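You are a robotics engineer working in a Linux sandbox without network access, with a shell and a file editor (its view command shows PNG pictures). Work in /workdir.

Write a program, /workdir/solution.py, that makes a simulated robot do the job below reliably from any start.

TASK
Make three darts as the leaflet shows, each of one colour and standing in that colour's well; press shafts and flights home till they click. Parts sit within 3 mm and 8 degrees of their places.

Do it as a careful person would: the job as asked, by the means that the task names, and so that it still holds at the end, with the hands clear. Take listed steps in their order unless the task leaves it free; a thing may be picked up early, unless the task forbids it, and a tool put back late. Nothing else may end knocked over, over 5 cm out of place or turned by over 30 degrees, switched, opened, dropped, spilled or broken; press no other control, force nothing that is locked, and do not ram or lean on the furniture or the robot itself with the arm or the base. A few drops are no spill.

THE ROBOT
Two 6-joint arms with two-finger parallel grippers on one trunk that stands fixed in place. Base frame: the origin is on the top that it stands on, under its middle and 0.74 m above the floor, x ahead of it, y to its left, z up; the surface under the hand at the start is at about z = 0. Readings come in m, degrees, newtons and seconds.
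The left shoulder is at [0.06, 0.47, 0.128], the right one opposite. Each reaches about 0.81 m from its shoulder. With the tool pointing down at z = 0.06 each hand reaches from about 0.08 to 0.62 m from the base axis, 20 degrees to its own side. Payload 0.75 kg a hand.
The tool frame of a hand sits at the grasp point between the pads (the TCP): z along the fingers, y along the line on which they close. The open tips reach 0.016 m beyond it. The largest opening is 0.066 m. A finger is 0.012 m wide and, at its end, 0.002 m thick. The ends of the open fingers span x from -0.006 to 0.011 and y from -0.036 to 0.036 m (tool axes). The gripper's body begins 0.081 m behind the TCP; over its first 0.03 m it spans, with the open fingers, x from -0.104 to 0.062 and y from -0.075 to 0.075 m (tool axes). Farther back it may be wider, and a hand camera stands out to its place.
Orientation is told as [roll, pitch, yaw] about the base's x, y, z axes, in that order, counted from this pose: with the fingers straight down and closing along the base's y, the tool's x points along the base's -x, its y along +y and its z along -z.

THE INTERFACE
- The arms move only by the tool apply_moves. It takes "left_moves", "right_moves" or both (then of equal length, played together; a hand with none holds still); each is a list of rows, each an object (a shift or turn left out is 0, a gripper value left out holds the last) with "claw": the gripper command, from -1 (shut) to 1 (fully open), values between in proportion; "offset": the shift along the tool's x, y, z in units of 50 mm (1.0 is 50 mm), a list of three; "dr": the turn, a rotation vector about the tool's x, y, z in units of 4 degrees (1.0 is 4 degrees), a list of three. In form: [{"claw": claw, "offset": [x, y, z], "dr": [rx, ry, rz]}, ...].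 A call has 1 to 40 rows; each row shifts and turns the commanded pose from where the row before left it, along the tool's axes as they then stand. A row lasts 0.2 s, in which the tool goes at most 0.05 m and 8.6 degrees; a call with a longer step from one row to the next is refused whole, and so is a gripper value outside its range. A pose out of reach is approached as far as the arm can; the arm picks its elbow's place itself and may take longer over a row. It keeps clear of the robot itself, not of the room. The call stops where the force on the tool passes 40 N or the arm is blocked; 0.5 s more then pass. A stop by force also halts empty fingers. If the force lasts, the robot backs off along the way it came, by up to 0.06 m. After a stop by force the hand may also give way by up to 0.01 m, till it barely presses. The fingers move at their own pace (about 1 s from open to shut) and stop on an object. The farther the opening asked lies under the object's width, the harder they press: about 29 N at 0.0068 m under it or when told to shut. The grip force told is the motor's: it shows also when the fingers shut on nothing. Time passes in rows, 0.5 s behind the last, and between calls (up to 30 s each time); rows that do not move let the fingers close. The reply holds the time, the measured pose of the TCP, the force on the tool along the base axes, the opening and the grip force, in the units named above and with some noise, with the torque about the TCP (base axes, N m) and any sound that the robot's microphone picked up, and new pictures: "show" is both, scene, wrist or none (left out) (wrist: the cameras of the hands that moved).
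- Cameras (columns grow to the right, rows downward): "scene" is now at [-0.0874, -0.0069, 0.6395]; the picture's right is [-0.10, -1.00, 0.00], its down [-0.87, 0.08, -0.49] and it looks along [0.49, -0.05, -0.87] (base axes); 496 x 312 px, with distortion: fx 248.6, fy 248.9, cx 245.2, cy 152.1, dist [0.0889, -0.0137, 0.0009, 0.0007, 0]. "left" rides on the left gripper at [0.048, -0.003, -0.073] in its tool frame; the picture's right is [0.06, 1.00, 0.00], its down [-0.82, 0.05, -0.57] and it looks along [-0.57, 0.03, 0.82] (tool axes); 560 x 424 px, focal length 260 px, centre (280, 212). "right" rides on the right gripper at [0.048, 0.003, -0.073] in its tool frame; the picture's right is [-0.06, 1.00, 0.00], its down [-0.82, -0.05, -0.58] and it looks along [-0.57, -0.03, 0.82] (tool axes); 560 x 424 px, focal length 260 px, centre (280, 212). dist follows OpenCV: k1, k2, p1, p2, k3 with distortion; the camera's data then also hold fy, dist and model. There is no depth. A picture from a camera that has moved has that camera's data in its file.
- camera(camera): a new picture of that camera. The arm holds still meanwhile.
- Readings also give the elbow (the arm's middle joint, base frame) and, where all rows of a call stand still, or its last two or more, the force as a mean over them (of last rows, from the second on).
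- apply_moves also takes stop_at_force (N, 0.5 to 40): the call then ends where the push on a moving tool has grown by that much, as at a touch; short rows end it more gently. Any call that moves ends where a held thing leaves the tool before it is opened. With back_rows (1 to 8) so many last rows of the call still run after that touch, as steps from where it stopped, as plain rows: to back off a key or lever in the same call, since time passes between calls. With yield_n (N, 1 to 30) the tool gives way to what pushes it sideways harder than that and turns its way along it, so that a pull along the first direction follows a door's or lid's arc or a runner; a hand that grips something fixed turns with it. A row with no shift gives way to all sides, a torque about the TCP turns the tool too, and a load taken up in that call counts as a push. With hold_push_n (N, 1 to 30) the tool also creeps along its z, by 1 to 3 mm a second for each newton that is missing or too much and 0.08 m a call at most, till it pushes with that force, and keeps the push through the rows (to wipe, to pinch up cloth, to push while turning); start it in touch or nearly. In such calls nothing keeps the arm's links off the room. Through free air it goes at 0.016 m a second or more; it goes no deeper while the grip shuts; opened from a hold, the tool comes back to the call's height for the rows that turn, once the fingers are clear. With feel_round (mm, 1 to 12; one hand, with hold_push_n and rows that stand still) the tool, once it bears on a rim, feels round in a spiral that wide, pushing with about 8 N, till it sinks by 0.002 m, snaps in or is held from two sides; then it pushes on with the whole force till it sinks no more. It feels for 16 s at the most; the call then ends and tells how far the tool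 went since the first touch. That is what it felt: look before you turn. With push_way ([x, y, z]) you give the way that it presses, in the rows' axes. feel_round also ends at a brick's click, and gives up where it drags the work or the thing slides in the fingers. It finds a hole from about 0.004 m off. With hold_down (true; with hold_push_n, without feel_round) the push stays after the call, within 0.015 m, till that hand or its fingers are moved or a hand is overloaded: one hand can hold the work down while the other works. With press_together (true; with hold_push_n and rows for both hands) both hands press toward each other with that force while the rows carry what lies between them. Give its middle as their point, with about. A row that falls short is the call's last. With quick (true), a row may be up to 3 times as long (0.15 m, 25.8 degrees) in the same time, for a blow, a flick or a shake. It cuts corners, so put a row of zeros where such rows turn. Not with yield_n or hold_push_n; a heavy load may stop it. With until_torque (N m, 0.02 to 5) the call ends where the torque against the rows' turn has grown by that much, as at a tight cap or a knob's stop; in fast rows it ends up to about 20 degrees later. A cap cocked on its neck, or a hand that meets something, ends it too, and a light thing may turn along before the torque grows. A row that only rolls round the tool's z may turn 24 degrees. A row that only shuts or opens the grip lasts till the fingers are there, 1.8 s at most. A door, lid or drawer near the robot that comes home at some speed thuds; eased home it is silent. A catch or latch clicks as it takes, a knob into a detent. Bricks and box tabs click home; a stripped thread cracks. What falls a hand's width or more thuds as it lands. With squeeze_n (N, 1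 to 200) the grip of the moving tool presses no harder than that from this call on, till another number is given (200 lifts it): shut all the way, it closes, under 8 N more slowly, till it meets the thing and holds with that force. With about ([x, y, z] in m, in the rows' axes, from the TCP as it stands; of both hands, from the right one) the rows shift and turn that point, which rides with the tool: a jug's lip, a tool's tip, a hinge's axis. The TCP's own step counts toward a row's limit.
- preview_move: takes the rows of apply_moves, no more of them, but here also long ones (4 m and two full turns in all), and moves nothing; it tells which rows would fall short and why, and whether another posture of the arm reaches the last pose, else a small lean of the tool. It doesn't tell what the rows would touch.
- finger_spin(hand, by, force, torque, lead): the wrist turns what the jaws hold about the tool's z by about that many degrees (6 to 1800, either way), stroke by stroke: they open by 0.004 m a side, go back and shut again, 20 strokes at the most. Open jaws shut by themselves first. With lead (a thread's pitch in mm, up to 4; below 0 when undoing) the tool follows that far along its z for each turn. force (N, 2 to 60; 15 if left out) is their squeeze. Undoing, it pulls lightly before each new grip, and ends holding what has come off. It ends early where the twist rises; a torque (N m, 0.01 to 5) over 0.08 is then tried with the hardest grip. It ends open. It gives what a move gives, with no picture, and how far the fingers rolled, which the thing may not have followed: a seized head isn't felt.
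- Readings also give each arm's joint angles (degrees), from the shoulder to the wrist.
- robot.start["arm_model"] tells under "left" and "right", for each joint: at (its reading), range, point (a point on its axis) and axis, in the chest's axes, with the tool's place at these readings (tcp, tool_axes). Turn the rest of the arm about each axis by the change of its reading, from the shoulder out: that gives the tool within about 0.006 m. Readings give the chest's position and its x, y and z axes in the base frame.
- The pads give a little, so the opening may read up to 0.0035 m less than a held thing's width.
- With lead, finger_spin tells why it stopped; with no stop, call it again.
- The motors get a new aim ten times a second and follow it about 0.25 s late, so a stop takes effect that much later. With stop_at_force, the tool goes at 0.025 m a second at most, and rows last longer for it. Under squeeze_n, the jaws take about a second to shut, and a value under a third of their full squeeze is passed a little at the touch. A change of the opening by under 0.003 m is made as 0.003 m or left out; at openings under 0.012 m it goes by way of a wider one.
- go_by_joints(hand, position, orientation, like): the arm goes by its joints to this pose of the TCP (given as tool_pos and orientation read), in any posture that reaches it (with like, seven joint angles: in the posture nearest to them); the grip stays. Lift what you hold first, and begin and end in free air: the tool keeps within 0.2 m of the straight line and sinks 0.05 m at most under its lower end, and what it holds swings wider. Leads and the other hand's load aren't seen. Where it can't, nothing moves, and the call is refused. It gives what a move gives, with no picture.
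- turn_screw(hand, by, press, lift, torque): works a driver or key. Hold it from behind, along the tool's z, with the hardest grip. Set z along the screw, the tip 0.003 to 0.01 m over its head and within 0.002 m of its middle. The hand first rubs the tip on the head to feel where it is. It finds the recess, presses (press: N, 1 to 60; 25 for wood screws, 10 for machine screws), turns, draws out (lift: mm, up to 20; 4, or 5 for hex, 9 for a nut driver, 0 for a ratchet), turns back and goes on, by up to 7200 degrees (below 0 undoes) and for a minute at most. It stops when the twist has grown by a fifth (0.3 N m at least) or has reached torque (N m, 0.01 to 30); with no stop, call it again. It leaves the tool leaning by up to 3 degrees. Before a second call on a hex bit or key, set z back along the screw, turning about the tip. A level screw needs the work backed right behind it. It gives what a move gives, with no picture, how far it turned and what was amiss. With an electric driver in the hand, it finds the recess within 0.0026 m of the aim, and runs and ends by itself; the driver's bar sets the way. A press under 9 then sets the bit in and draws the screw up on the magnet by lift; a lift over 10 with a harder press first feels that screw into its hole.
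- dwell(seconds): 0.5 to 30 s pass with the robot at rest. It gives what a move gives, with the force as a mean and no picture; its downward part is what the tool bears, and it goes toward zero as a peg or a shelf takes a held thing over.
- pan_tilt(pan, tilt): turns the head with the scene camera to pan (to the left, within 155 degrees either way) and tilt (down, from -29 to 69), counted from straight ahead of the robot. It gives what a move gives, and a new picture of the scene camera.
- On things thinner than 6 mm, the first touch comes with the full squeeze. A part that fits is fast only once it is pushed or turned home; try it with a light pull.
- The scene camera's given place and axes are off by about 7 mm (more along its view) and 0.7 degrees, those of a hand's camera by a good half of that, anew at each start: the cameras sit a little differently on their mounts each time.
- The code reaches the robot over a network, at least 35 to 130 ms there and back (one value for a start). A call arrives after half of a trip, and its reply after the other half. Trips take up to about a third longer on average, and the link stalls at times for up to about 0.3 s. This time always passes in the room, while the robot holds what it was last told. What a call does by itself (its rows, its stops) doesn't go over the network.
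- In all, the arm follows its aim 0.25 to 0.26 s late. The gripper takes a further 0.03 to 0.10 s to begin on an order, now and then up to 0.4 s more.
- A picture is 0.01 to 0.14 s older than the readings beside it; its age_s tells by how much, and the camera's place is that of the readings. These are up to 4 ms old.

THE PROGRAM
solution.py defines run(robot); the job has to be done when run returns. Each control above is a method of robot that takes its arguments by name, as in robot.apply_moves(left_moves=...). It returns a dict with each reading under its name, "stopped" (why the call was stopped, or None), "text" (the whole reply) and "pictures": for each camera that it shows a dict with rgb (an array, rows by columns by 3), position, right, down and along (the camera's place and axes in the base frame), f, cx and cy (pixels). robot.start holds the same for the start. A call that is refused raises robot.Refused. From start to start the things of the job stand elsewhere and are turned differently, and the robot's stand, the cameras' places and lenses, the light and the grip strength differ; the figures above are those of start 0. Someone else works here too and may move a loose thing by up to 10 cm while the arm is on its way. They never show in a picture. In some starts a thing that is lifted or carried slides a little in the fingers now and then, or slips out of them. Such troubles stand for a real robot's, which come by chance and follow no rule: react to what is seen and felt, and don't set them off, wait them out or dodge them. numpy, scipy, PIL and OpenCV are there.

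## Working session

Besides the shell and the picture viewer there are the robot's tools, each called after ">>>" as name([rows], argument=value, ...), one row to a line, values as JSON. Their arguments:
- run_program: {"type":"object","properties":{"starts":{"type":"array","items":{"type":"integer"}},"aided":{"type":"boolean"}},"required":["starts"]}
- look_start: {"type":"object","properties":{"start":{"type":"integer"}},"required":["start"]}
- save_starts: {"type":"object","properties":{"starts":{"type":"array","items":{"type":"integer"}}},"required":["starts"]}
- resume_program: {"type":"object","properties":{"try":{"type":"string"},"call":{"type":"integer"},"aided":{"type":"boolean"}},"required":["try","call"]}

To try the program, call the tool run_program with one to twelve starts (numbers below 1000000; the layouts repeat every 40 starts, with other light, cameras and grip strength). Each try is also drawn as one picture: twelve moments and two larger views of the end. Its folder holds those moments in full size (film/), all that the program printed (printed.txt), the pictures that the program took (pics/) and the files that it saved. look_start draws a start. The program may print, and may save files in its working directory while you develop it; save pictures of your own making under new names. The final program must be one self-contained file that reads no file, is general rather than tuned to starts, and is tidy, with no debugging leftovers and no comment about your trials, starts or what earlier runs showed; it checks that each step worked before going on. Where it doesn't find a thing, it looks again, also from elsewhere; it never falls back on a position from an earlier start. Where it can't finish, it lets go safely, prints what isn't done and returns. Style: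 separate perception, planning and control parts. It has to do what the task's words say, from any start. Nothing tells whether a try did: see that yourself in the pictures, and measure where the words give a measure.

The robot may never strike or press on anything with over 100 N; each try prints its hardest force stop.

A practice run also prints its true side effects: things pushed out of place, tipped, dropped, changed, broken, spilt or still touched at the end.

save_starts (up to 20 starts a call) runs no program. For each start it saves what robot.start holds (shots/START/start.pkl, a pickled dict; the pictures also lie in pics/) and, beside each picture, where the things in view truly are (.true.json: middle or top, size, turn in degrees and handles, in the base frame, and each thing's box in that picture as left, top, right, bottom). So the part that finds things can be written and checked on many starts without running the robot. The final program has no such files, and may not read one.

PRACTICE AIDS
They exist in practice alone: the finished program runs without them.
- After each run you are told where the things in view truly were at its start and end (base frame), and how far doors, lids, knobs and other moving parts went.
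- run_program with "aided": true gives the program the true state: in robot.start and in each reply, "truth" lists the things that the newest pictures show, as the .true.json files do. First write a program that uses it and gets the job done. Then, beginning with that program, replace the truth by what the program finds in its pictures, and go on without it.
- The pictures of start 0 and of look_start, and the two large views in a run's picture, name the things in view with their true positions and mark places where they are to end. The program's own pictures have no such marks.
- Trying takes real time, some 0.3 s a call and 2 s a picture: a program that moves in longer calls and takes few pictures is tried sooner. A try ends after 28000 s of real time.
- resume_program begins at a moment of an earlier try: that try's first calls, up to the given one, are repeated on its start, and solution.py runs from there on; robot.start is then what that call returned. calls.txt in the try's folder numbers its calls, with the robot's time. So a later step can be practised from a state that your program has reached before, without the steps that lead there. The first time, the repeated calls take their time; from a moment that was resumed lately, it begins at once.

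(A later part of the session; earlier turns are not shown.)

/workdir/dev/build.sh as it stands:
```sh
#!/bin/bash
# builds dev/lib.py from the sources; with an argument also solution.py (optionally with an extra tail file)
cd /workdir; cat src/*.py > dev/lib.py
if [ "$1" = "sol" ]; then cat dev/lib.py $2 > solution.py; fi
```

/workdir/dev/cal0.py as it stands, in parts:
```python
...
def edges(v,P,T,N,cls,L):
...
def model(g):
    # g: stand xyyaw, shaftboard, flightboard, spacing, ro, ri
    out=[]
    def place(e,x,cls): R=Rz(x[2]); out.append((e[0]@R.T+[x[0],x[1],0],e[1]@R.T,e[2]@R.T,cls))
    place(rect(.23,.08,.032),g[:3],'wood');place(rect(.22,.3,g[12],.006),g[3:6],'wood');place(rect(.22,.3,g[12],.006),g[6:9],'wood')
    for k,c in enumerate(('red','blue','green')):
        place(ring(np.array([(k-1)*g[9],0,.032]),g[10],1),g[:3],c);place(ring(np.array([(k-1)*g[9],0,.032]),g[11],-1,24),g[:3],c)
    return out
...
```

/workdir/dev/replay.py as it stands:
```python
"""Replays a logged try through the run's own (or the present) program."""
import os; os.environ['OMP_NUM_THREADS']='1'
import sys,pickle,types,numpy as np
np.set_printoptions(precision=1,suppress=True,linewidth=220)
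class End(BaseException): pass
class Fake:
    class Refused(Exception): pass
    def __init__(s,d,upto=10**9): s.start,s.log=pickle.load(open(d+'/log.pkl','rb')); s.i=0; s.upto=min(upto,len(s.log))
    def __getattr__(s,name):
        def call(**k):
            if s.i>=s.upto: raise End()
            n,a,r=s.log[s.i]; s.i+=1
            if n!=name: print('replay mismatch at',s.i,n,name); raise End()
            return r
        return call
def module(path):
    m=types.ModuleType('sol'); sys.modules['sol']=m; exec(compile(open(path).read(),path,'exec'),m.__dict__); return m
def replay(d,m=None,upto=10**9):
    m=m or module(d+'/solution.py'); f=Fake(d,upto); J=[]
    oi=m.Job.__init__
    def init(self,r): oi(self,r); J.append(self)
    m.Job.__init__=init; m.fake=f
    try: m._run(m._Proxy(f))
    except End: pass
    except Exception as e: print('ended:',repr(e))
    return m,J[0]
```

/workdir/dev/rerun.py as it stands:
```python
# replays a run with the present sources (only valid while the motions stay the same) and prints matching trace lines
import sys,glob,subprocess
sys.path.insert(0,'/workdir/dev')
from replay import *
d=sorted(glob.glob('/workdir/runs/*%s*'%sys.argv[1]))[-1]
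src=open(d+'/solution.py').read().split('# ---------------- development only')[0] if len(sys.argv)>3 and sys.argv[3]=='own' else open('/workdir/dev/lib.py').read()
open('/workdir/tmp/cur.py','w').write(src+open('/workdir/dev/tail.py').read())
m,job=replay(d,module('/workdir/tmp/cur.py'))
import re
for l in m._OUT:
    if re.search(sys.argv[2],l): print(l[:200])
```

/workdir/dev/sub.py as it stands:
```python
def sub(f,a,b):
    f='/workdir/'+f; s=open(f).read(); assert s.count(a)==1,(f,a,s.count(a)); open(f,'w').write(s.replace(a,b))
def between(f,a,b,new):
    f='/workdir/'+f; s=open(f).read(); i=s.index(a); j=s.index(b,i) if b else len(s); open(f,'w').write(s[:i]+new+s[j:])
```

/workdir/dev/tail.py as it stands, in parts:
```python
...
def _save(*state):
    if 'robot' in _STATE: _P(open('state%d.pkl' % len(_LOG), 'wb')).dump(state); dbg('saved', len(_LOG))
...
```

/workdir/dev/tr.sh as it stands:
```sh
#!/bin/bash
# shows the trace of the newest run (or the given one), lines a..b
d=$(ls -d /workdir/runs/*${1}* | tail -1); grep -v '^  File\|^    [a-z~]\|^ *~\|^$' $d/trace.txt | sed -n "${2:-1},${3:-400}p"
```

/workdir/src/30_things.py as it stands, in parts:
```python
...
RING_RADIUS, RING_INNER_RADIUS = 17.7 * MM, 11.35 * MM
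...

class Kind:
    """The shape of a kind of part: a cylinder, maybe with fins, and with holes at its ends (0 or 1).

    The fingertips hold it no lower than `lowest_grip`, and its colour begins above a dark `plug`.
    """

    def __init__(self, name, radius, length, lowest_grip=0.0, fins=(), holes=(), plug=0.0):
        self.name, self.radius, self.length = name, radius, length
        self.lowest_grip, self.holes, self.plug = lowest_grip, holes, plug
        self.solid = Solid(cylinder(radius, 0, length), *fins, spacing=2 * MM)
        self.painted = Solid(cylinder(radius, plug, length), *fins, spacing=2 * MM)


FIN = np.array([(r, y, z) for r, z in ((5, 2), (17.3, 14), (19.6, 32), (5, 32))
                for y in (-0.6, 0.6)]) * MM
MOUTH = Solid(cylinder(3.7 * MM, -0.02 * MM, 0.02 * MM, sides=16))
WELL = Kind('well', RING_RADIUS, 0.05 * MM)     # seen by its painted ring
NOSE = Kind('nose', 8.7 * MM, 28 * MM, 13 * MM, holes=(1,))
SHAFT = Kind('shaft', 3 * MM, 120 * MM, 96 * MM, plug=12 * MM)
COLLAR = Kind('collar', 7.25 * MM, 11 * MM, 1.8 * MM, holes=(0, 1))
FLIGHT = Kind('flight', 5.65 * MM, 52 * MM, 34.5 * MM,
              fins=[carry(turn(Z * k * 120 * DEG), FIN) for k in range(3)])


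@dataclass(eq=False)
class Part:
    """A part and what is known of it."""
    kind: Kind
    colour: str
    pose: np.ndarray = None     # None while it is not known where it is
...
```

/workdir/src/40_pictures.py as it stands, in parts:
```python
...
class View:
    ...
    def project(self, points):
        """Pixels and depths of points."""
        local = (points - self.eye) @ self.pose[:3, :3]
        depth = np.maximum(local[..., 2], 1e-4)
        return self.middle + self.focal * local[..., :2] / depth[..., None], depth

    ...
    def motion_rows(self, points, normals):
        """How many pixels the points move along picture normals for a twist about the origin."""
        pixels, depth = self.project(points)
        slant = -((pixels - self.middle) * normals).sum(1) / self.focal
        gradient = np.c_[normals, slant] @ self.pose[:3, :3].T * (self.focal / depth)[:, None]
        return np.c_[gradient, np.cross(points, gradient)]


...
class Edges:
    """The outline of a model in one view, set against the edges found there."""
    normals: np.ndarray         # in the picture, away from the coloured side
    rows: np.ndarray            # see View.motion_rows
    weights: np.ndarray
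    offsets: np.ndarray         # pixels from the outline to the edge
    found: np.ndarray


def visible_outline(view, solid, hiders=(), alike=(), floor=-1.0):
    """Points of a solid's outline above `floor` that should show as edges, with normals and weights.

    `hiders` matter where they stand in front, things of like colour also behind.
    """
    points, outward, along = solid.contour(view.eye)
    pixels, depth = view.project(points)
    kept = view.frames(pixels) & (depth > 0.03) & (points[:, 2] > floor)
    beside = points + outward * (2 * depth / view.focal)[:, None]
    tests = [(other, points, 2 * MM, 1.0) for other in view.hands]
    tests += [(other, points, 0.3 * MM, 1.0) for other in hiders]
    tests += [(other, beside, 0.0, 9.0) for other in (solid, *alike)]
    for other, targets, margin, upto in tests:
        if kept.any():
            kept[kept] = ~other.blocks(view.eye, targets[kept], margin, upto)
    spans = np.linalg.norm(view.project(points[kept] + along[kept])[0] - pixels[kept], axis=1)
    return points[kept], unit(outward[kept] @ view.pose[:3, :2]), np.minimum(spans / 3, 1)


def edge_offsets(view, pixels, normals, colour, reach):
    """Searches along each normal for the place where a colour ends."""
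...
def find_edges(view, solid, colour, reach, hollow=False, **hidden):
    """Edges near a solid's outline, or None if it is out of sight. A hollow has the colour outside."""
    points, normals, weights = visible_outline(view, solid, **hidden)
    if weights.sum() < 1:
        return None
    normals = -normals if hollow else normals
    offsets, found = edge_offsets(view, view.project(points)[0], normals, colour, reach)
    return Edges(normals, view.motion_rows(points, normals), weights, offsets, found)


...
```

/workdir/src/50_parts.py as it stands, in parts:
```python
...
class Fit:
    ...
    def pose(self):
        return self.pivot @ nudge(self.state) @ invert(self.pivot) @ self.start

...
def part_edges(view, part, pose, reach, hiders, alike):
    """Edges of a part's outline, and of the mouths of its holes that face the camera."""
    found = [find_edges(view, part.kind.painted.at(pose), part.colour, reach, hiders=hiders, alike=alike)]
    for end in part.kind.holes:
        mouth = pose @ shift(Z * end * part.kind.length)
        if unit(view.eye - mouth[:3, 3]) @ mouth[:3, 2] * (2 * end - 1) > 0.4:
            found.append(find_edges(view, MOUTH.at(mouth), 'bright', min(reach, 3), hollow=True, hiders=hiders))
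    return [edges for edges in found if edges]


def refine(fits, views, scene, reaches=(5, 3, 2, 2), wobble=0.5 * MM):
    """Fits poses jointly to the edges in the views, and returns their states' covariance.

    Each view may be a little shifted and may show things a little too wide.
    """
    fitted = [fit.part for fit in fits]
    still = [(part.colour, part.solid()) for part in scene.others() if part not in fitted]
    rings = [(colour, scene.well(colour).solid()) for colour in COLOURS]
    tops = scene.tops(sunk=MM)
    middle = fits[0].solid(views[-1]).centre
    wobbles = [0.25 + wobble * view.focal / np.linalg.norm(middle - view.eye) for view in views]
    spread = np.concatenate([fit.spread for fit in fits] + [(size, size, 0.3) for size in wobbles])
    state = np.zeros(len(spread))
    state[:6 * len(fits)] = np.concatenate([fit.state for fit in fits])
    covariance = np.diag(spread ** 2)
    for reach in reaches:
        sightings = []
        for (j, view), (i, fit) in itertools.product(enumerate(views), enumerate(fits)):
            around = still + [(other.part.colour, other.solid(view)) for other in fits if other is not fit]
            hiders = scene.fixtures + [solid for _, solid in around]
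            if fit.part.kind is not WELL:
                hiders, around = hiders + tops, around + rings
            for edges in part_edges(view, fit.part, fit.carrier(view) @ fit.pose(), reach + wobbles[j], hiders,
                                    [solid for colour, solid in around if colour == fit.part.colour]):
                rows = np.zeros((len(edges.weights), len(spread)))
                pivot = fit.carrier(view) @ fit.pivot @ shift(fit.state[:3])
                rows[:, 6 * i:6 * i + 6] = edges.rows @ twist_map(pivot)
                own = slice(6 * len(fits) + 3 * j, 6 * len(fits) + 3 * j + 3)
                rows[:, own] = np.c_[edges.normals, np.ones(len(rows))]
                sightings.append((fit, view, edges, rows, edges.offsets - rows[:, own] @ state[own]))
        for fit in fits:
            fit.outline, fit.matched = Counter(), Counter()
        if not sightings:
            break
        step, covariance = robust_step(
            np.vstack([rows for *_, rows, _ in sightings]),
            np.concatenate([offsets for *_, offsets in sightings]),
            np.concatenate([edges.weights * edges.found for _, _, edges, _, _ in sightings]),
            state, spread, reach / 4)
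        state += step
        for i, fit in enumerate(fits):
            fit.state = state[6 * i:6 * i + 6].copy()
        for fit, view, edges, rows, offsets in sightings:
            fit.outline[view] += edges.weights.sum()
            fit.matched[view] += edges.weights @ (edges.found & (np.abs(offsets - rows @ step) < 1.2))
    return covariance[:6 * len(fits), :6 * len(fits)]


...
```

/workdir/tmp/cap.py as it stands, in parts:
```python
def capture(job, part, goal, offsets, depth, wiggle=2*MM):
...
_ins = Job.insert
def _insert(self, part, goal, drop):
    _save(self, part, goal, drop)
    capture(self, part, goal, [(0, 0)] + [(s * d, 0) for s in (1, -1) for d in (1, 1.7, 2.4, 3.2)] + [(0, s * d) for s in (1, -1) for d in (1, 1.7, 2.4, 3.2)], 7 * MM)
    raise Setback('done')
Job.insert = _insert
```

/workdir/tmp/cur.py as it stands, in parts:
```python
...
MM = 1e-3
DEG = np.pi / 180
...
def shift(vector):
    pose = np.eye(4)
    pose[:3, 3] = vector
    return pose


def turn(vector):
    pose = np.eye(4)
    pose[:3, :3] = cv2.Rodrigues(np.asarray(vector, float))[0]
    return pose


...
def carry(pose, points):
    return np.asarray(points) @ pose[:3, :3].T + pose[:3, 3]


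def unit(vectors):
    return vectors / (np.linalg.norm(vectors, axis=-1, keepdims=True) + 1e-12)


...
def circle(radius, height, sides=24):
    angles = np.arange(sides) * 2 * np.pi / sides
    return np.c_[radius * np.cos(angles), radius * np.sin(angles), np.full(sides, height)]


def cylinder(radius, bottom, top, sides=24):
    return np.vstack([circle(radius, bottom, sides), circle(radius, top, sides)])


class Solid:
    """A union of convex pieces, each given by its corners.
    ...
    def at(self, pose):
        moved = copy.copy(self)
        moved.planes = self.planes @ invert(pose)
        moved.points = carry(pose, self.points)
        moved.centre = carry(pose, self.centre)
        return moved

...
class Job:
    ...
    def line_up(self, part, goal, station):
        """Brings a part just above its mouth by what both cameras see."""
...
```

```bash
cd /workdir && grep -n "MOUTH\|\.plug\|painted" src/*.py | cut -c1-140; cat > tmp/e.py <<'E'
from sub import *
f='src/30_things.py'
between(f,"class Kind:","@dataclass(eq=False)\nclass Part",'''class Kind:
    """The shape of a kind of part: a cylinder, maybe with fins, and with holes at its ends (0 or 1).

    The fingertips hold it no lower than `lowest_grip`. `body` is the piece of the
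    cylinder that shows its colour.
    """

    def __init__(self, name, radius, length, lowest_grip=0.0, fins=(), holes=(), bore=MM, body=None):
        self.name, self.radius, self.length = name, radius, length
        self.lowest_grip, self.holes = lowest_grip, holes
        self.solid = Solid(cylinder(radius, 0, length), *fins, spacing=2 * MM)
        self.painted = self.solid if body is None else Solid(body, spacing=2 * MM)
        self.mouths = {end: Solid(cylinder(bore, -0.02 * MM, 0.02 * MM, sides=16)).at(
            shift(Z * abs(end * length - 0.4 * MM))) for end in holes}


FIN = np.array([(r, y, z) for r, z in ((5, 2), (17.3, 14), (19.6, 32), (5, 32))
                for y in (-0.6, 0.6)]) * MM
PLUG = 12 * MM      # the dark lower end of a shaft
WELL = Kind('well', RING_RADIUS, 0.05 * MM)     # seen by its painted ring
NOSE = Kind('nose', 8.7 * MM, 28 * MM, 13 * MM, holes=(1,), bore=3.2 * MM,
            body=np.vstack([circle(8.55 * MM, 0), circle(7.95 * MM, 28 * MM)]))
SHAFT = Kind('shaft', 3 * MM, 120 * MM, 96 * MM, body=cylinder(3 * MM, PLUG, 120 * MM))
COLLAR = Kind('collar', 7.25 * MM, 11 * MM, 1.8 * MM, holes=(0, 1), bore=3.7 * MM)
FLIGHT = Kind('flight', 5.65 * MM, 52 * MM, 34.5 * MM,
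              fins=[carry(turn(Z * k * 120 * DEG), FIN) for k in range(3)])


''')
f='src/40_pictures.py'
sub(f,'''    weights: np.ndarray
    offsets''','''    swelling: np.ndarray        # pixels that it moves for each metre that the model is thicker
    weights: np.ndarray
    offsets''')
sub(f,'''    offsets, found = edge_offsets(view, view.project(points)[0], normals, colour, reach)
    return Edges(normals, view.motion_rows(points, normals), weights, offsets, found)''','''    pixels, depth = view.project(points)
    return Edges(normals, view.motion_rows(points, normals), (not hollow) * view.focal / depth, weights,
                 *edge_offsets(view, pixels, normals, colour, reach))''')
f='src/50_parts.py'
sub(f,'''    for end in part.kind.holes:
        mouth = pose @ shift(Z * end * part.kind.length)
        if unit(view.eye - mouth[:3, 3]) @ mouth[:3, 2] * (2 * end - 1) > 0.4:
            found.append(find_edges(view, MOUTH.at(mouth), 'bright', min(reach, 3), hollow=True, hiders=hiders))
''','''    for end, mouth in part.kind.mouths.items():
        if unit(view.eye - carry(pose, mouth.centre)) @ pose[:3, 2] * (2 * end - 1) > 0.4:
            found.append(find_edges(view, mouth.at(pose), 'bright', min(reach, 3), hollow=True, hiders=hiders))
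''')
sub(f,"    Each view may be a little shifted and may show things a little too wide.\n","    Each view may be shifted by about `wobble` and may show things a little too wide,\n    and each part may be a little thicker than its model.\n")
sub(f,"[(size, size, 0.3) for size in wobbles])","[(size, size, 0.3) for size in wobbles]\n                            + [[0.15 * MM] * len(fits)])")
sub(f,"    state[:6 * len(fits)] = np","    poses = 6 * len(fits)\n    state[:poses] = np")
sub(f,'''                own = slice(6 * len(fits) + 3 * j, 6 * len(fits) + 3 * j + 3)
                rows[:, own] = np.c_[edges.normals, np.ones(len(rows))]
                sightings.append((fit, view, edges, rows, edges.offsets - rows[:, own] @ state[own]))''','''                rows[:, poses + 3 * j:poses + 3 * j + 3] = np.c_[edges.normals, np.ones(len(rows))]
                rows[:, i - len(fits)] = edges.swelling
                sightings.append((fit, view, edges, rows, edges.offsets - rows[:, poses:] @ state[poses:]))''')
sub(f,"return covariance[:6 * len(fits), :6 * len(fits)]","return covariance[:poses, :poses]")
E
PYTHONPATH=dev python tmp/e.py; dev/build.sh; python dev/rerun.py 021 'line up'
python - <<'E'
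s=open('/workdir/tmp/cap.py').read()
s=s[:s.index('def _insert')]+'''def _insert(self, part, goal, drop):
    _save(self, part, goal, drop)
    if part.kind is NOSE: return _ins(self, part, goal, drop)
    capture(self, part, goal, [(s * d, 0) for s in (1, -1) for d in (0.8, 1.6, 2.4)] + [(0, s * d) for s in (1, -1) for d in (0.8, 1.6, 2.4)], 5 * MM, 0)
    self.line_up(part, goal, _STATE['station'])
    _ins(self, part, goal, drop)
    _STATE['n'] = _STATE.get('n', 0) + 1
    Job.insert = _ins
Job.insert = _insert
_lu = Job.line_up
def _line_up(self, part, goal, station): _STATE['station'] = station; _lu(self, part, goal, station)
Job.line_up = _line_up
_fp = Job.fit_part
def _fit_part(self, kind, dart): _save(self); _fp(self, kind, dart)
Job.fit_part = _fit_part
'''
open('/workdir/tmp/cap.py','w').write(s)
E
cat dev/tail.py tmp/cap.py > tmp/tl.py; dev/build.sh sol tmp/tl.py
```

```text
src/30_things.py:39:        self.lowest_grip, self.holes, self.plug = lowest_grip, holes, plug
src/30_things.py:41:        self.painted = Solid(cylinder(radius, plug, length), *fins, spacing=2 * MM)
src/30_things.py:46:MOUTH = Solid(cylinder(3.7 * MM, -0.02 * MM, 0.02 * MM, sides=16))
src/30_things.py:47:WELL = Kind('well', RING_RADIUS, 0.05 * MM)     # seen by its painted ring
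src/45_calibration.py:6:    """The middles of the stand's three painted rings in a picture, or None."""
src/50_parts.py:57:    found = [find_edges(view, part.kind.painted.at(pose), part.colour, reach, hiders=hiders, alike=alike)]
src/50_parts.py:61:            found.append(find_edges(view, MOUTH.at(mouth), 'bright', min(reach, 3), hollow=True, hiders=hiders))
ended: TypeError("Edges.__init__() missing 1 required positional argument: 'found'")
```

>>> run_program(starts=[7], aided=true)

```text
start 7: the program ran to its end; ended at 61 s after 55 calls; force stops 0; side effects: none; picture: runs/022_start7/film.png
truly, at the start (base frame, m): dart stand middle [0.299, -0.002, 0.016], turned -82.0 degrees; red dart nose middle [0.211, 0.289, 0.023], turned 94.0 degrees; brass collar middle [0.412, 0.097, 0.006], turned -40.0 degrees; blue dart nose middle [0.383, 0.361, 0.023], turned 157.0 degrees; green dart nose middle [0.199, 0.013, 0.014], turned 62.0 degrees; brass collar middle [0.272, -0.396, 0.007], turned 4.0 degrees; red dart shaft middle [0.379, 0.195, 0.071], turned -91.0 degrees; red dart flight middle [0.208, -0.278, 0.023], turned -28.0 degrees; blue dart shaft middle [0.381, 0.324, 0.071], turned -91.0 degrees; blue dart flight middle [0.419, -0.145, 0.014], turned 46.0 degrees; green dart shaft middle [0.38, 0.259, 0.071], turned -91.0 degrees; green dart flight middle [0.354, -0.325, 0.023], turned -76.0 degrees; shaft board middle [0.32, 0.261, 0.017], turned -91.0 degrees; flight board middle [0.312, -0.271, 0.011], turned -91.0 degrees; dart leaflet middle [0.562, -0.009, 0.133], turned -91.0 degrees
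truly, at the end (base frame, m): dart stand middle [0.299, -0.002, 0.016], turned -82.0 degrees; red dart nose middle [0.211, 0.289, 0.023], turned 94.0 degrees; blue dart nose middle [0.383, 0.361, 0.023], turned 157.0 degrees; green dart nose middle [0.199, 0.013, 0.014], turned 62.0 degrees; red dart shaft middle [0.379, 0.195, 0.071], turned -91.0 degrees; red dart flight middle [0.208, -0.278, 0.023], turned -28.0 degrees; blue dart shaft middle [0.381, 0.324, 0.071], turned -91.0 degrees; blue dart flight middle [0.419, -0.145, 0.014], turned 46.0 degrees; green dart shaft middle [0.38, 0.259, 0.071], turned -91.0 degrees; green dart flight middle [0.354, -0.325, 0.023], turned -76.0 degrees; shaft board middle [0.32, 0.261, 0.017], turned -91.0 degrees; flight board middle [0.312, -0.271, 0.011], turned -91.0 degrees; red t-shirt middle [0.39, -0.761, 0.002], its own corners (two of the hem, then the upper outer ends) [[0.208, -1.021, 0.002], [0.573, -1.02, 0.003], [0.665, -0.634, 0.003], [0.116, -0.634, 0.003]], the middle of its top edge [0.39, -0.537, 0.002], 100% lying open
 job.survey()
    ~~~~~~~~~~^^
  File "solution.py", line 1644, in survey
    self.scene = calibrate(self.arms, views)
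                 ~~~~~~~~~^^^^^^^^^^^^^^^^^^
  File "solution.py", line 777, in calibrate
    (stand,), _ = settle([stand], [(view, 0, [ring_middles(view, stand, pixels)])
                                              ~~~~~~~~~~~~^^^^^^^^^^^^^^^^^^^^^
  File "solution.py", line 663, in ring_middles
    return Edges(normals, view.motion_rows(points, normals), np.full(6, 9.0), offsets, np.ones(6, bool))
TypeError: Edges.__init__() missing 1 required positional argument: 'found'
```

```bash
cd /workdir && dev/tr.sh start7 | grep -v 'settle\|support\|travel' | cut -c1-150
```

```text
Traceback (most recent call last):
TypeError: Edges.__init__() missing 1 required positional argument: 'found'
cpu 1 s, clock 61
```

```bash
cd /workdir && cat src/45_calibration.py
```

```text
# =============================================================================
# Perception: the furniture, and the arms' calibration by it
# =============================================================================

def ring_pixels(view):
    """The middles of the stand's three painted rings in a picture, or None."""
    spots = [[], [], []]
    for colour, found in zip(COLOURS, spots):
        for blob in view.blobs(colour, least=30, level=0.1):
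            outline = cv2.convexHull(blob.astype(np.int32))
            filled = cv2.moments(outline)
            if filled['m00'] > 0.9 * len(blob):
                pixel = np.array([filled['m10'], filled['m01']]) / filled['m00']
                middle = view.at_height(pixel, STAND_TOP)
                radii = [np.linalg.norm(view.at_height(rim, STAND_TOP) - middle) for rim in outline[:, 0]]
                if min(radii) > 0.45 * max(radii):
                    found.append((pixel, middle, np.mean(radii) / RING_RADIUS))
    spacing = np.linalg.norm(WELL_PLACES['red'])
    for trio in itertools.product(*spots):
        pixels, (red, blue, green), sizes = map(np.array, zip(*trio))
        scale = np.linalg.norm(red - green) / (2 * spacing)
        if (0.6 < scale < 1.6 and np.abs(sizes / scale - 1).max() < 0.3
                and np.linalg.norm((red + green) / 2 - blue) < 0.15 * spacing * scale):
            return pixels
    return None


def stand_from_rings(view, pixels):
    red, blue, green = (view.at_height(pixel, STAND_TOP) for pixel in pixels)
    return flat_pose(*blue[:2], yaw_of(red - green) - 90 * DEG)


def ring_middles(view, stand, pixels):
    """Sets the rings' middles against the model's, in the form of edges."""
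    points = np.repeat(carry(stand, np.array(list(WELL_PLACES.values())) + Z * STAND_TOP), 2, axis=0)
    normals = np.tile(np.eye(2), (3, 1))
    offsets = ((np.repeat(pixels, 2, axis=0) - view.project(points)[0]) * normals).sum(1)
    return Edges(normals, view.motion_rows(points, normals), np.full(6, 9.0), offsets, np.ones(6, bool))


def stand_edges(view, stand, reach, scene=None):
    """Edges of the stand's top and of its rings."""
    things = scene.things() if scene else []
    found = [find_edges(view, STAND.at(stand), 'wood', reach, hiders=things, floor=8 * MM)]
    for colour, place in WELL_PLACES.items():
        for ring in (RING, RING_HOLE):
            found.append(find_edges(view, ring.at(stand @ shift(place)), colour, min(reach, 4),
                                    hollow=ring is RING_HOLE, hiders=things))
    return [edges for edges in found if edges]


def board_edges(view, board, reach, hiders):
    edges = find_edges(view, BOARD.at(board), 'wood', reach, hiders=hiders, floor=BOARD_TOP - 0.2 * MM)
    return [edges] if edges else []


def finger_edges(view, reach):
    """Edges of the camera's own two fingertips."""
    found = []
    for side in FINGERS:
        finger = view.tools[view.hand] @ shift(Y * side * view.openings[view.hand] / 2)
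        corners = carry(finger, FINGERTIP_RIM * (1, side, 1))
        points = np.linspace(corners[:-1], corners[1:], 10)[2:-3].reshape(-1, 3)
        along = np.tile(unit(np.diff(view.project(corners)[0], axis=0)), (5, 1))
        normals = side * along[:, ::-1] * (-1, 1)
        offsets, seen = edge_offsets(view, view.project(points)[0], normals, 'dark', reach)
        found.append(Edges(normals, view.motion_rows(points, normals), np.full(15, 0.3), offsets, seen))
    return found


def adjust(arms, furniture, sightings, tolerance):
    """One joint correction of the arms' errors and the furniture's poses.

    Each sighting is a view, the index of a piece of furniture (None for the
    camera's own fingers) and a list of edges.
    Returns the new poses and the share of the edges that they explain.
    """
    count = len(ARM_ERROR_SPREAD)
    views = list({id(view): view for view, _, _ in sightings}.values())
    first_view = 2 * count + 3 * len(furniture)
    spread = np.r_[ARM_ERROR_SPREAD, ARM_ERROR_SPREAD, [0.1] * 3 * len(furniture),
                   [0.1 * MM, 0.1 * MM, 0.1 * MM, 0.03 * DEG, 0.03 * DEG, 0.03 * DEG] * len(views)]
    state = np.zeros(len(spread))
    state[:2 * count] = np.concatenate([arms[hand].error for hand in HANDS])
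    rows, offsets, weights = [], [], []
    for view, index, found in sightings:
        arm, back = arms[view.hand], invert(view.pose)
        motion = np.zeros((6, len(spread)))
        for k, probe in enumerate(np.eye(count) * 1e-6):
            if index is not None or k >= count - 6:
                moved = arm.camera_pose(view.joints[view.hand], view.reported, arm.error + probe)
                motion[:, HANDS.index(view.hand) * count + k] = -twist_of(moved @ back) / 1e-6
        if index is not None:
            motion[:, 2 * count + 3 * index + np.arange(3)] = twist_map(furniture[index])[:, (0, 1, 5)]
            motion[:, first_view + 6 * views.index(view) + np.arange(6)] = twist_map(view.pose)
        for edges in found:
            rows.append(edges.rows[edges.found] @ motion)
            offsets.append(edges.offsets[edges.found])
            weights.append(edges.weights[edges.found])
    rows, offsets, weights = np.vstack(rows), np.concatenate(offsets), np.concatenate(weights)
    step, _ = robust_step(rows, offsets, weights, state, spread, tolerance)
    for i, hand in enumerate(HANDS):
        arms[hand].error += step[i * count:(i + 1) * count]
    moves = step[2 * count:first_view].reshape(-1, 3)
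    explained = np.average(np.abs(offsets - rows @ step) < 2 * tolerance, weights=weights)
    return [pose @ flat_pose(*move) for pose, move in zip(furniture, moves)], explained


def find_boards(views, stand):
    """Finds a board on either side of the robot in a map of wood-coloured places."""
    cell = 4 * MM
    xs, ys = np.arange(-0.1, 0.75, cell), np.arange(-0.75, 0.75, cell)
    grid = np.stack([*np.meshgrid(xs, ys, indexing='ij'), np.full((len(xs), len(ys)), BOARD_TOP)], -1)
    votes, seen = np.zeros(grid.shape[:2]), np.zeros(grid.shape[:2])
    for view in views:
        pixels, depth = view.project(grid)
        rgb = view.sample(np.clip(pixels, -9, 999))
        clear = view.frames(pixels) & (depth > 0.05) & (rgb.max(2) > 70)
        votes += clear * (2 * likeness('wood', rgb) - 1)
        seen += clear
    wood = (votes / np.maximum(seen, 1)).astype(np.float32)
    wood[STAND.at(stand).distance(grid.reshape(-1, 3)).reshape(wood.shape) < 0.015] = 0
    around = np.stack(np.meshgrid(*[np.arange(-55, 56) * cell] * 2, indexing='ij'), -1)
    best = {}
    for yaw in np.arange(-24, 25, 1.5) * DEG:
        beyond = (np.abs(around @ turn(Z * yaw)[:2, :2]) - BOARD_SIZE / 2).max(-1)
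        kernel = np.where(np.abs(beyond) < 0.025, -np.sign(beyond), 0).astype(np.float32)
        match = cv2.filter2D(wood, -1, kernel, borderType=cv2.BORDER_CONSTANT)
        for side in (1, -1):
            scores = np.where(grid[..., 1] * side > 0.1, match, -np.inf)
            at = np.unravel_index(scores.argmax(), scores.shape)
            if side not in best or scores[at] > best[side][0]:
                best[side] = scores[at], flat_pose(*grid[at][:2], yaw)
    return [best[1][1], best[-1][1]]


def calibrate(arms, views):
    """Calibrates both arms by the stand and the boards, and returns the scene."""
    def settle(furniture, sightings, tolerance):
        furniture, explained = adjust(arms, furniture, sightings, tolerance)
        for view in views:
            view.place(arms)
        return furniture, explained

    rings = [(view, pixels) for view in views if (pixels := ring_pixels(view)) is not None]
    if {view.hand for view, _ in rings} != set(HANDS):
        raise Setback('the stand is not seen by both hands')
    guesses = [stand_from_rings(view, pixels) for view, pixels in rings]
    stand = min(guesses, key=lambda a: sum(np.linalg.norm(a - b) for b in guesses))
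    rings = [ring for ring, guess in zip(rings, guesses) if np.linalg.norm((guess - stand)[:, 3]) < 0.16]
    for tolerance in (20, 6, 2):
        (stand,), _ = settle([stand], [(view, 0, [ring_middles(view, stand, pixels)])
                                       for view, pixels in rings], tolerance)
    for reach in (10, 5, 3):
        (stand,), _ = settle([stand], [(view, 0, stand_edges(view, stand, reach))
                                       for view, _ in rings], reach / 5)
    furniture = [stand] + find_boards(views, stand)
    for reach in (14, 8, 4, 3, 2):
        hiders = [STAND.at(furniture[0]), RACK.at(furniture[1])]
        sightings = [(view, 0, stand_edges(view, furniture[0], reach)) for view in views]
        sightings += [(view, i, board_edges(view, furniture[i], reach, hiders))
                      for view in views for i in (1, 2)]
        sightings += [(view, None, finger_edges(view, reach)) for view in views]
        furniture, explained = settle(furniture, sightings, reach / 5)
    if explained < 0.75:
        raise Setback('the furniture does not fit the pictures')
    return Scene(furniture[0], furniture[1:])
```

```bash
cd /workdir && cat > tmp/e.py <<'E'
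from sub import *
f='src/40_pictures.py'
sub(f,"    swelling: np.ndarray        # pixels that it moves for each metre that the model is thicker\n","")
sub(f,"    found: np.ndarray\n","    found: np.ndarray\n    swelling: np.ndarray = 0.0  # pixels that the outline moves for each metre that the model is thicker\n")
sub(f,'''(not hollow) * view.focal / depth, weights,
                 *edge_offsets(view, pixels, normals, colour, reach))''','''weights,
                 *edge_offsets(view, pixels, normals, colour, reach), (not hollow) * view.focal / depth)''')
E
PYTHONPATH=dev python tmp/e.py; dev/build.sh sol tmp/tl.py; python dev/rerun.py 021 'line up'
```

```text
replay mismatch at 67 preview_move apply_moves
```

>>> run_program(starts=[7], aided=true)

```text
start 7: the program ran to its end; ended at 514 s after 340 calls; force stops 0; side effects: dt weight1 is still touched; picture: runs/023_start7/film.png
truly, at the start (base frame, m): dart stand middle [0.299, -0.002, 0.016], turned -82.0 degrees; red dart nose middle [0.211, 0.289, 0.023], turned 94.0 degrees; brass collar middle [0.412, 0.097, 0.006], turned -40.0 degrees; blue dart nose middle [0.383, 0.361, 0.023], turned 157.0 degrees; green dart nose middle [0.199, 0.013, 0.014], turned 62.0 degrees; brass collar middle [0.272, -0.396, 0.007], turned 4.0 degrees; red dart shaft middle [0.379, 0.195, 0.071], turned -91.0 degrees; red dart flight middle [0.208, -0.278, 0.023], turned -28.0 degrees; blue dart shaft middle [0.381, 0.324, 0.071], turned -91.0 degrees; blue dart flight middle [0.419, -0.145, 0.014], turned 46.0 degrees; green dart shaft middle [0.38, 0.259, 0.071], turned -91.0 degrees; green dart flight middle [0.354, -0.325, 0.023], turned -76.0 degrees; shaft board middle [0.32,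 0.261, 0.017], turned -91.0 degrees; flight board middle [0.312, -0.271, 0.011], turned -91.0 degrees; dart leaflet middle [0.562, -0.009, 0.133], turned -91.0 degrees
truly, at the end (base frame, m): dart stand middle [0.299, -0.002, 0.016], turned -82.0 degrees; red dart nose middle [0.29, 0.072, 0.036], turned -164.0 degrees; blue dart nose middle [0.299, -0.002, 0.036], turned 108.0 degrees; brass collar middle [0.309, -0.076, 0.193], turned -123.0 degrees; green dart nose middle [0.315, -0.065, 0.041], turned -170.0 degrees; brass collar middle [0.272, -0.396, 0.007], turned 4.0 degrees; red dart shaft middle [0.29, 0.072, 0.096], turned 121.0 degrees; red dart flight middle [0.208, -0.278, 0.023], turned -28.0 degrees; blue dart shaft middle [0.299, -0.002, 0.096], turned 160.0 degrees; blue dart flight middle [0.419, -0.145, 0.014], turned 46.0 degrees; green dart shaft middle [0.314, -0.005, 0.038], turned -2.0 degrees; green dart flight middle [0.354, -0.325, 0.023], turned -76.0 degrees; shaft board middle [0.319, 0.261, 0.017], turned -91.0 degrees; dart leaflet middle [0.562, -0.009, 0.133], turned -91.0 degrees; flight board middle [0.312, -0.271, 0.011], turned -91.0 degrees
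ile "solution.py", line 1899, in _line_up
    def _line_up(self, part, goal, station): _STATE['station'] = station; _lu(self, part, goal, station)
                                                                          ~~~^^^^^^^^^^^^^^^^^^^^^^^^^^^
  File "solution.py", line 1716, in line_up
    variances, directions = np.linalg.eigh(alignment.add(views))
                                           ~~~~~~~~~~~~~^^^^^^^
  File "solution.py", line 1072, in add
    raise Setback(f'the {fit.part} is not seen where it should be')
<run_path>.Setback: the green shaft is not seen where it should be
```

```bash
cd /workdir && dev/tr.sh start7 | grep -v 'settle\|support\|travel' | cut -c1-150
```

```text
  55  61.1 saved 55
  55  61.1 green nose by right cost 0.0 tilt 0.00
  58  73.1   pick correction [-0.6 -1.2 -1.5] [ 0.2 -0.5 -0. ]
  63  80.8   grip 15.60 24.40
  69  89.4   line up [ 3.4  1.8 32. ] lean 2.8 sd [0.3 0.4] | err [-0.8 -2.8 -0.1] t1 | err [-0.8 -2.7 -0.2] t0 REL [ 0.1 -0.1  0. ]
  76 101.3   line up [0.7 0.2 3.4] lean 0.5 sd [0.3 0.3] | err [-0.7 -2.9  0. ] t2 | err [-0.8 -2.7 -0.4] t0 REL [ 0.2 -0.2  0.4]
  76 101.3 saved 76
  76 101.3    in [0.7 0.2 3.4] [1.0, 1.9, 2.8] []
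  77 102.8    in [ 0.2  0.6 -5.9] [1.6, 1.3, 4.2] []
  78 103.8    in [ 0.5  0.6 -9.5] [1.0, 2.1, 4.0] []
  81 108.2   placed 0.87 [ 0.3  0.3 -2.1] [ 1.3 -1.4  0. ] top [309.  -78.5  47.9] | err [-0.6 -2.2 -2.1] t0 | err [-0.8 -2.7 -0.4] t0 REL [ 0.2  0.6 
  81 108.2 saved 81
  81 108.2 blue nose by left cost 3.1 tilt 44.00
  84 114.2   pick correction [-0.1 -0.1  0.9] [-0.5 -0.5  0. ]
  88 120.1   grip 15.60 24.20
  96 134.8   line up [ 4.  -1.1 31.2] lean 3.5 sd [0.1 0.4] | err [-1.5 -1.9 -1.2] t2 | err [ 0.2 -1.3 -0.5] t0 REL [-1.7 -0.5 -0.8]
  98 137.6   line up [0.5 0.5 5.1] lean 2.3 sd [0.1 0.3] | err [-1.1 -2.  -1.2] t2 | err [ 0.8 -1.1 -0.3] t0 REL [-1.9 -0.8 -0.9]
  98 137.6 saved 98
  98 137.6    in [0.5 0.5 5.1] [0.7, -2.2, 1.7] []
  99 139.1    in [ 0.2 -0.1 -3.3] [1.5, -1.4, 2.3] []
 100 140.1    in [ 0.2  0.4 -8.5] [0.0, -0.9, 2.3] []
 103 143.3   placed 0.95 [-0.   0.6 -2.1] [-0.3  0.1  0. ] top [299.7  -3.   47.9] | err [-0.3 -1.1 -2.1] t0 | err [ 0.8 -1.1 -0.3] t0 REL [-1.2  0.  
 103 143.3 saved 103
 103 143.3 red nose by left cost 0.0 tilt 0.00
 106 152.2   pick correction [ 0.2 -0.3  0.2] [ 1.  -0.1 -0. ]
 111 160.3   grip 16.00 23.90
 117 173.2   line up [-1.  -0.3 27.1] lean 2.2 sd [0.3 0.4] | err [ 0.6 -0.6 -0.5] t1 | err [ 1.6 -1.4 -0.6] t0 REL [-1.   0.8  0.1]
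 121 179.7   line up [-0.   0.2  4.5] lean 0.3 sd [0.3 0.3] | err [ 1.6 -0.5 -0.5] t3 | err [ 2.  -0.9 -1. ] t0 REL [-0.4  0.4  0.5]
 121 179.7 saved 121
 121 179.7    in [-0.   0.2  4.5] [1.0, 0.0, 2.7] []
 122 181.2    in [-0.3  0.6 -5.3] [-0.1, -0.9, 3.2] []
 123 182.2    in [-0.1  0.8 -9. ] [2.0, -1.9, 7.2] []
 126 186.2   placed 0.84 [ 0.3 -0.1 -2.6] [-2.  -0.5 -0. ] top [290.   71.4  47.4] | err [ 0.1 -1.1 -2.6] t0 | err [ 2.  -0.9 -1. ] t0 REL [-1.9 -0.2 
 126 186.2 saved 126
 126 186.2 green shaft by left cost 0.8 tilt 24.00
 129 190.3   pick correction [-0.   0.1 -0.3] [0. 0. 0.]
 133 196.4   grip 4.60 24.20
 141 208.7   line up [-0.7  2.2 35.2] lean 3.3 sd [0.2 0.4] | err [ 0.  -2.  -0.8] t3 | err [-0.4 -2.1 -2. ] t0 REL [0.4 0.2 1.1]
 145 215.2   line up [-0.3 -0.1  2.7] lean 1.4 sd [0.1 0.3] | err [ 0.1 -1.9 -1.1] t1 | err [-0.5 -2.1 -1.8] t0 REL [0.6 0.2 0.7]
 145 215.2 saved 145
 149 222.2 (0.8, 0) from [ 0.9 -0.3  3.4] to [ 1.5 -0.5 -1. ] [4.1, -9.1, 3.1] wig None False
 158 237.4 (1.6, 0) from [ 2.1  0.4 -0. ] to [ 2.3  1.4 -5.8] [4.0, -7.5, 2.3] wig None False
 166 250.6 (2.4, 0) from [2.7 0.8 2. ] to [ 4.3 -2.   1.1] [5.2, -9.7, 8.6] wig None False
 174 263.9 (-0.8, 0) from [-1.   0.1  4.1] to [-0.6 -1.2  2.1] [1.9, -3.5, 3.0] wig None False
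 178 269.9 (-1.6, 0) from [-1.3 -0.3  4.1] to [-1.  -0.8  1.8] [0.8, -1.6, 3.3] wig None False
 184 279.5 (-2.4, 0) from [-2.6 -0.3  3.8] to [-2.2 -1.2 -2.4] [2.5, -4.1, 3.3] wig None False
 194 296.3 (0, 0.8) from [0.3 1.2 4.9] to [ 2.  -1.9  0.7] [3.9, -8.7, 8.1] wig None False
 200 306.0 (0, 1.6) from [0.2 1.6 4.6] to [ 2.  -2.1  0.3] [3.6, -6.3, 8.0] wig None False
 210 322.9 (0, 2.4) from [-0.   3.2  0.2] to [ -0.    4.1 -13.3] [-2.6, 4.9, -1.2] wig None False
 219 337.9 (0, -0.8) from [-0.6 -1.1  0.1] to [-0.5 -0.7 -7.1] [6.1, -11.9, 1.8] wig None False
 223 344.0 (0, -1.6) from [ 0.  -1.1  2.9] to [ 0.7 -2.4 -1.6] [4.1, -8.0, 3.6] wig None False
 230 355.5 (0, -2.4) from [ 0.7 -2.7  3.6] to [-0.6 -1.3 -7.1] [2.4, -3.0, 2.5] wig None False
 234 359.0   line up [-7.9 12.3  5.7] lean 8.5 sd [0.2 0.3] | err [-0.4 -1.6 -0.5] t8 | err [ 0.2 -1.8 -1.6] t0 REL [-0.6  0.2  1.1]
 238 365.7   line up [-0.3  0.7 27. ] lean 1.0 sd [0.2 0.2] | err [-0.2 -2.2 -0.5] t2 | err [ 0.2 -2.4 -1.4] t0 REL [-0.4  0.2  1. ]
 246 379.4   line up [0.3 0.2 4.2] lean 0.6 sd [0.2 0.2] | err [-0.4 -1.3 -0.4] t3 | err [ 0.2 -2.4 -1.5] t0 REL [-0.6  1.1  1.1]
 246 379.4    in [0.3 0.2 4.2] [0.4, -2.0, 2.8] []
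 247 380.7    in [ 1.1 -0.5 -1.8] [0.9, -1.2, 3.5] []
 248 381.7    in [ 0.6 -1.  -4.1] [1.1, -1.5, 3.1] []
 249 382.7    in [-0.1 -1.  -7.6] [0.8, -0.9, 3.2] []
 250 383.7    in [  0.1  -0.7 -11.5] [2.0, -1.7, 4.5] []
 251 384.5    in [  0.2  -2.2 -11.2] [1.5, -1.5, 5.6] []
 252 385.3    force 5
 252 385.3    in [ -1.3   2.4 -11.6] [0.8, 0.1, 3.0] []
 253 386.1    force 10
 253 386.1    in [ -2.    6.2 -12.3] [0.8, -0.1, 8.5] []
 254 386.9    force 15
 254 386.9    in [ -3.1  10.7 -13.4] [-1.8, 3.3, 13.4] []
 255 387.7    force 20
 255 387.7    in [ -2.6  14.4 -14.2] [-0.9, 1.7, 18.8] []
 256 388.6    force 25
 256 388.6    in [ -5.1  19.6 -16.7] [-2.0, 3.1, 22.4] []
 257 389.4    force 30
 257 389.4    in [-11.   28.7 -33.6] [0.5, -0.6, 20.5] []
 258 390.4    force 0
 258 390.4    in [ -5.2   3.9 -21.3] [0.2, -0.2, -3.6] []
 261 393.6   placed 0.02 [-2.5  2.8 -0.2] [-1.3 -1.2 -0. ] top [301.4 -75.4 155.6] | err [ -9.9 -70.4  57.7] t93 | err [ -5.8 -14.4  -6.5] t93 REL [ -
 261 393.6 saved 261
 261 393.6 blue shaft by left cost 0.4 tilt 12.00
 264 398.7   pick correction [-0.1 -0.2 -0.1] [ 0.1 -0.  -0. ]
 267 403.0   grip 4.90 24.00
 273 411.5   line up [ 6.4 -0.1 26. ] lean 0.9 sd [0.2 0.4] | err [-0.2 -1.8 -0.8] t1 | err [-0.5 -1.6 -1.7] t0 REL [ 0.3 -0.2  0.9]
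 280 423.4   line up [ 0.1 -0.8  2.1] lean 0.7 sd [0.2 0.3] | err [-0.1 -1.4 -0.7] t1 | err [-0.4 -1.6 -1.8] t0 REL [0.3 0.2 1.1]
 280 423.4    in [ 0.1 -0.8  2.1] [3.6, -6.0, 2.0] []
 281 424.8    in [-0.2 -0.3 -4.4] [3.8, -6.9, 3.3] []
 282 425.8    in [ 0.  -0.8 -6.4] [3.1, -5.5, 3.4] []
 283 426.8    in [ -0.2  -0.2 -10.4] [2.2, -7.0, 2.8] []
 284 427.6    in [ -0.   -0.6 -11.6] [4.1, -8.0, 6.2] []
 285 428.6    in [  0.8  -2.1 -12. ] [5.0, -9.6, 7.8] []
 286 429.6    in [  1.6  -3.6 -12. ] [3.5, -7.9, 10.2] []
 287 430.5    force 5
 287 430.5    in [ -0.9   1.  -12. ] [0.7, -2.9, 1.4] []
 288 431.2    force 10
 288 431.2    in [ -1.9   3.4 -11.8] [1.6, -1.6, 3.6] []
 289 432.1    force 15
 289 432.1    in [ -2.7   4.8 -11.9] [1.2, -0.3, 6.5] []
 290 432.9    force 20
 290 432.9    in [ -3.4   5.5 -12. ] [2.6, -4.5, 14.9] []
 291 433.7    force 25
 291 433.7    in [ -4.5   6.5 -13.3] [1.8, -1.3, 18.0] []
 292 434.5    force 30
 292 434.5    in [ -6.4  10.5 -16.6] [1.9, 0.5, 19.2] []
 293 435.5    force 0
 293 435.5    in [ -2.5   4.9 -13.8] [0.9, -0.3, -3.3] []
 296 439.0   placed 0.97 [-0.1 -0.9 -1.6] [ 0.4 -0.4  0. ] top [298.9  -4.1 154.4] | err [ 0.2 -2.  -1.6] t0 | err [ 0.6 -1.6 -1.8] t0 REL [-0.4 -0.4 
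 296 439.0 saved 296
 296 439.0 red shaft by left cost 0.3 tilt 0.00
 299 444.5   pick correction [ 0.2  0.1 -0.5] [ 0. -0. -0.]
 302 448.9   grip 4.60 24.00
 308 465.5   line up [ 4.8 -1.8 31. ] lean 1.2 sd [0.2 0.3] | err [ 0.1 -1.1 -1.5] t2 | err [-0.2 -1.7 -2.4] t0 REL [0.2 0.6 0.9]
 310 468.3   line up [-0.4  0.5  4.1] lean 0.3 sd [0.2 0.2] | err [-0.6 -1.8 -1.5] t1 | err [-0.1 -1.7 -2.5] t0 REL [-0.6 -0.1  1.1]
 310 468.3    in [-0.4  0.5  4.1] [0.0, -1.5, 3.1] []
 311 469.6    in [-0.2  0.4 -3.2] [4.5, -8.0, 3.1] []
 312 470.6    in [-0.2 -0.1 -5.2] [0.7, -1.5, 3.5] []
 313 471.6    in [-0.2 -0.4 -9. ] [0.3, -1.6, 4.4] []
 314 472.6    in [ -0.1  -0.2 -11.3] [1.4, -1.8, 6.2] []
 315 473.6    in [  1.   -2.4 -11.9] [1.7, -3.9, 12.2] []
 316 474.4    in [  1.6  -4.1 -11.7] [2.7, -5.4, 15.4] []
 317 475.3    force 5
 317 475.3    in [ -1.2  -0.6 -11.9] [-0.2, -1.3, 2.6] []
 318 476.1    force 10
 318 476.1    in [ -1.2  -0.2 -11.9] [3.0, -6.1, 8.0] []
 319 476.9    force 15
 319 476.9    in [ -1.9   0.9 -12. ] [3.4, -6.5, 13.1] []
 320 477.7    force 20
 320 477.7    in [ -2.2   2.4 -13.1] [4.0, -5.8, 17.1] []
 321 478.5    force 25
 321 478.5    in [ -1.9   3.7 -13.3] [1.5, -1.1, 19.3] []
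 322 479.3    force 30
 322 479.3    in [ -3.1   6.4 -16.9] [2.4, -3.1, 19.7] []
 323 480.1    force 0
 323 480.1    in [ -0.5   4.4 -15.9] [-0.8, 2.3, -4.5] []
 326 483.3   placed 0.99 [-0.6 -1.2 -1.6] [ 1.7  0.3 -0. ] top [289.1  70.3 153.8] | err [-0.7 -2.  -2.2] t0 | err [-0.1 -1.7 -2.5] t0 REL [-0.6 -0.3 
 326 483.3 saved 326
 326 483.3 brass collar by right cost 2.2 tilt 34.00
 331 499.0   pick correction [-0.  -0.3  0.5] [-0.4 -0.4 -0. ]
 334 503.2   grip 13.70 24.10
Traceback (most recent call last):
<run_path>.Setback: the green shaft is not seen where it should be
cpu 31 s, clock 514
```

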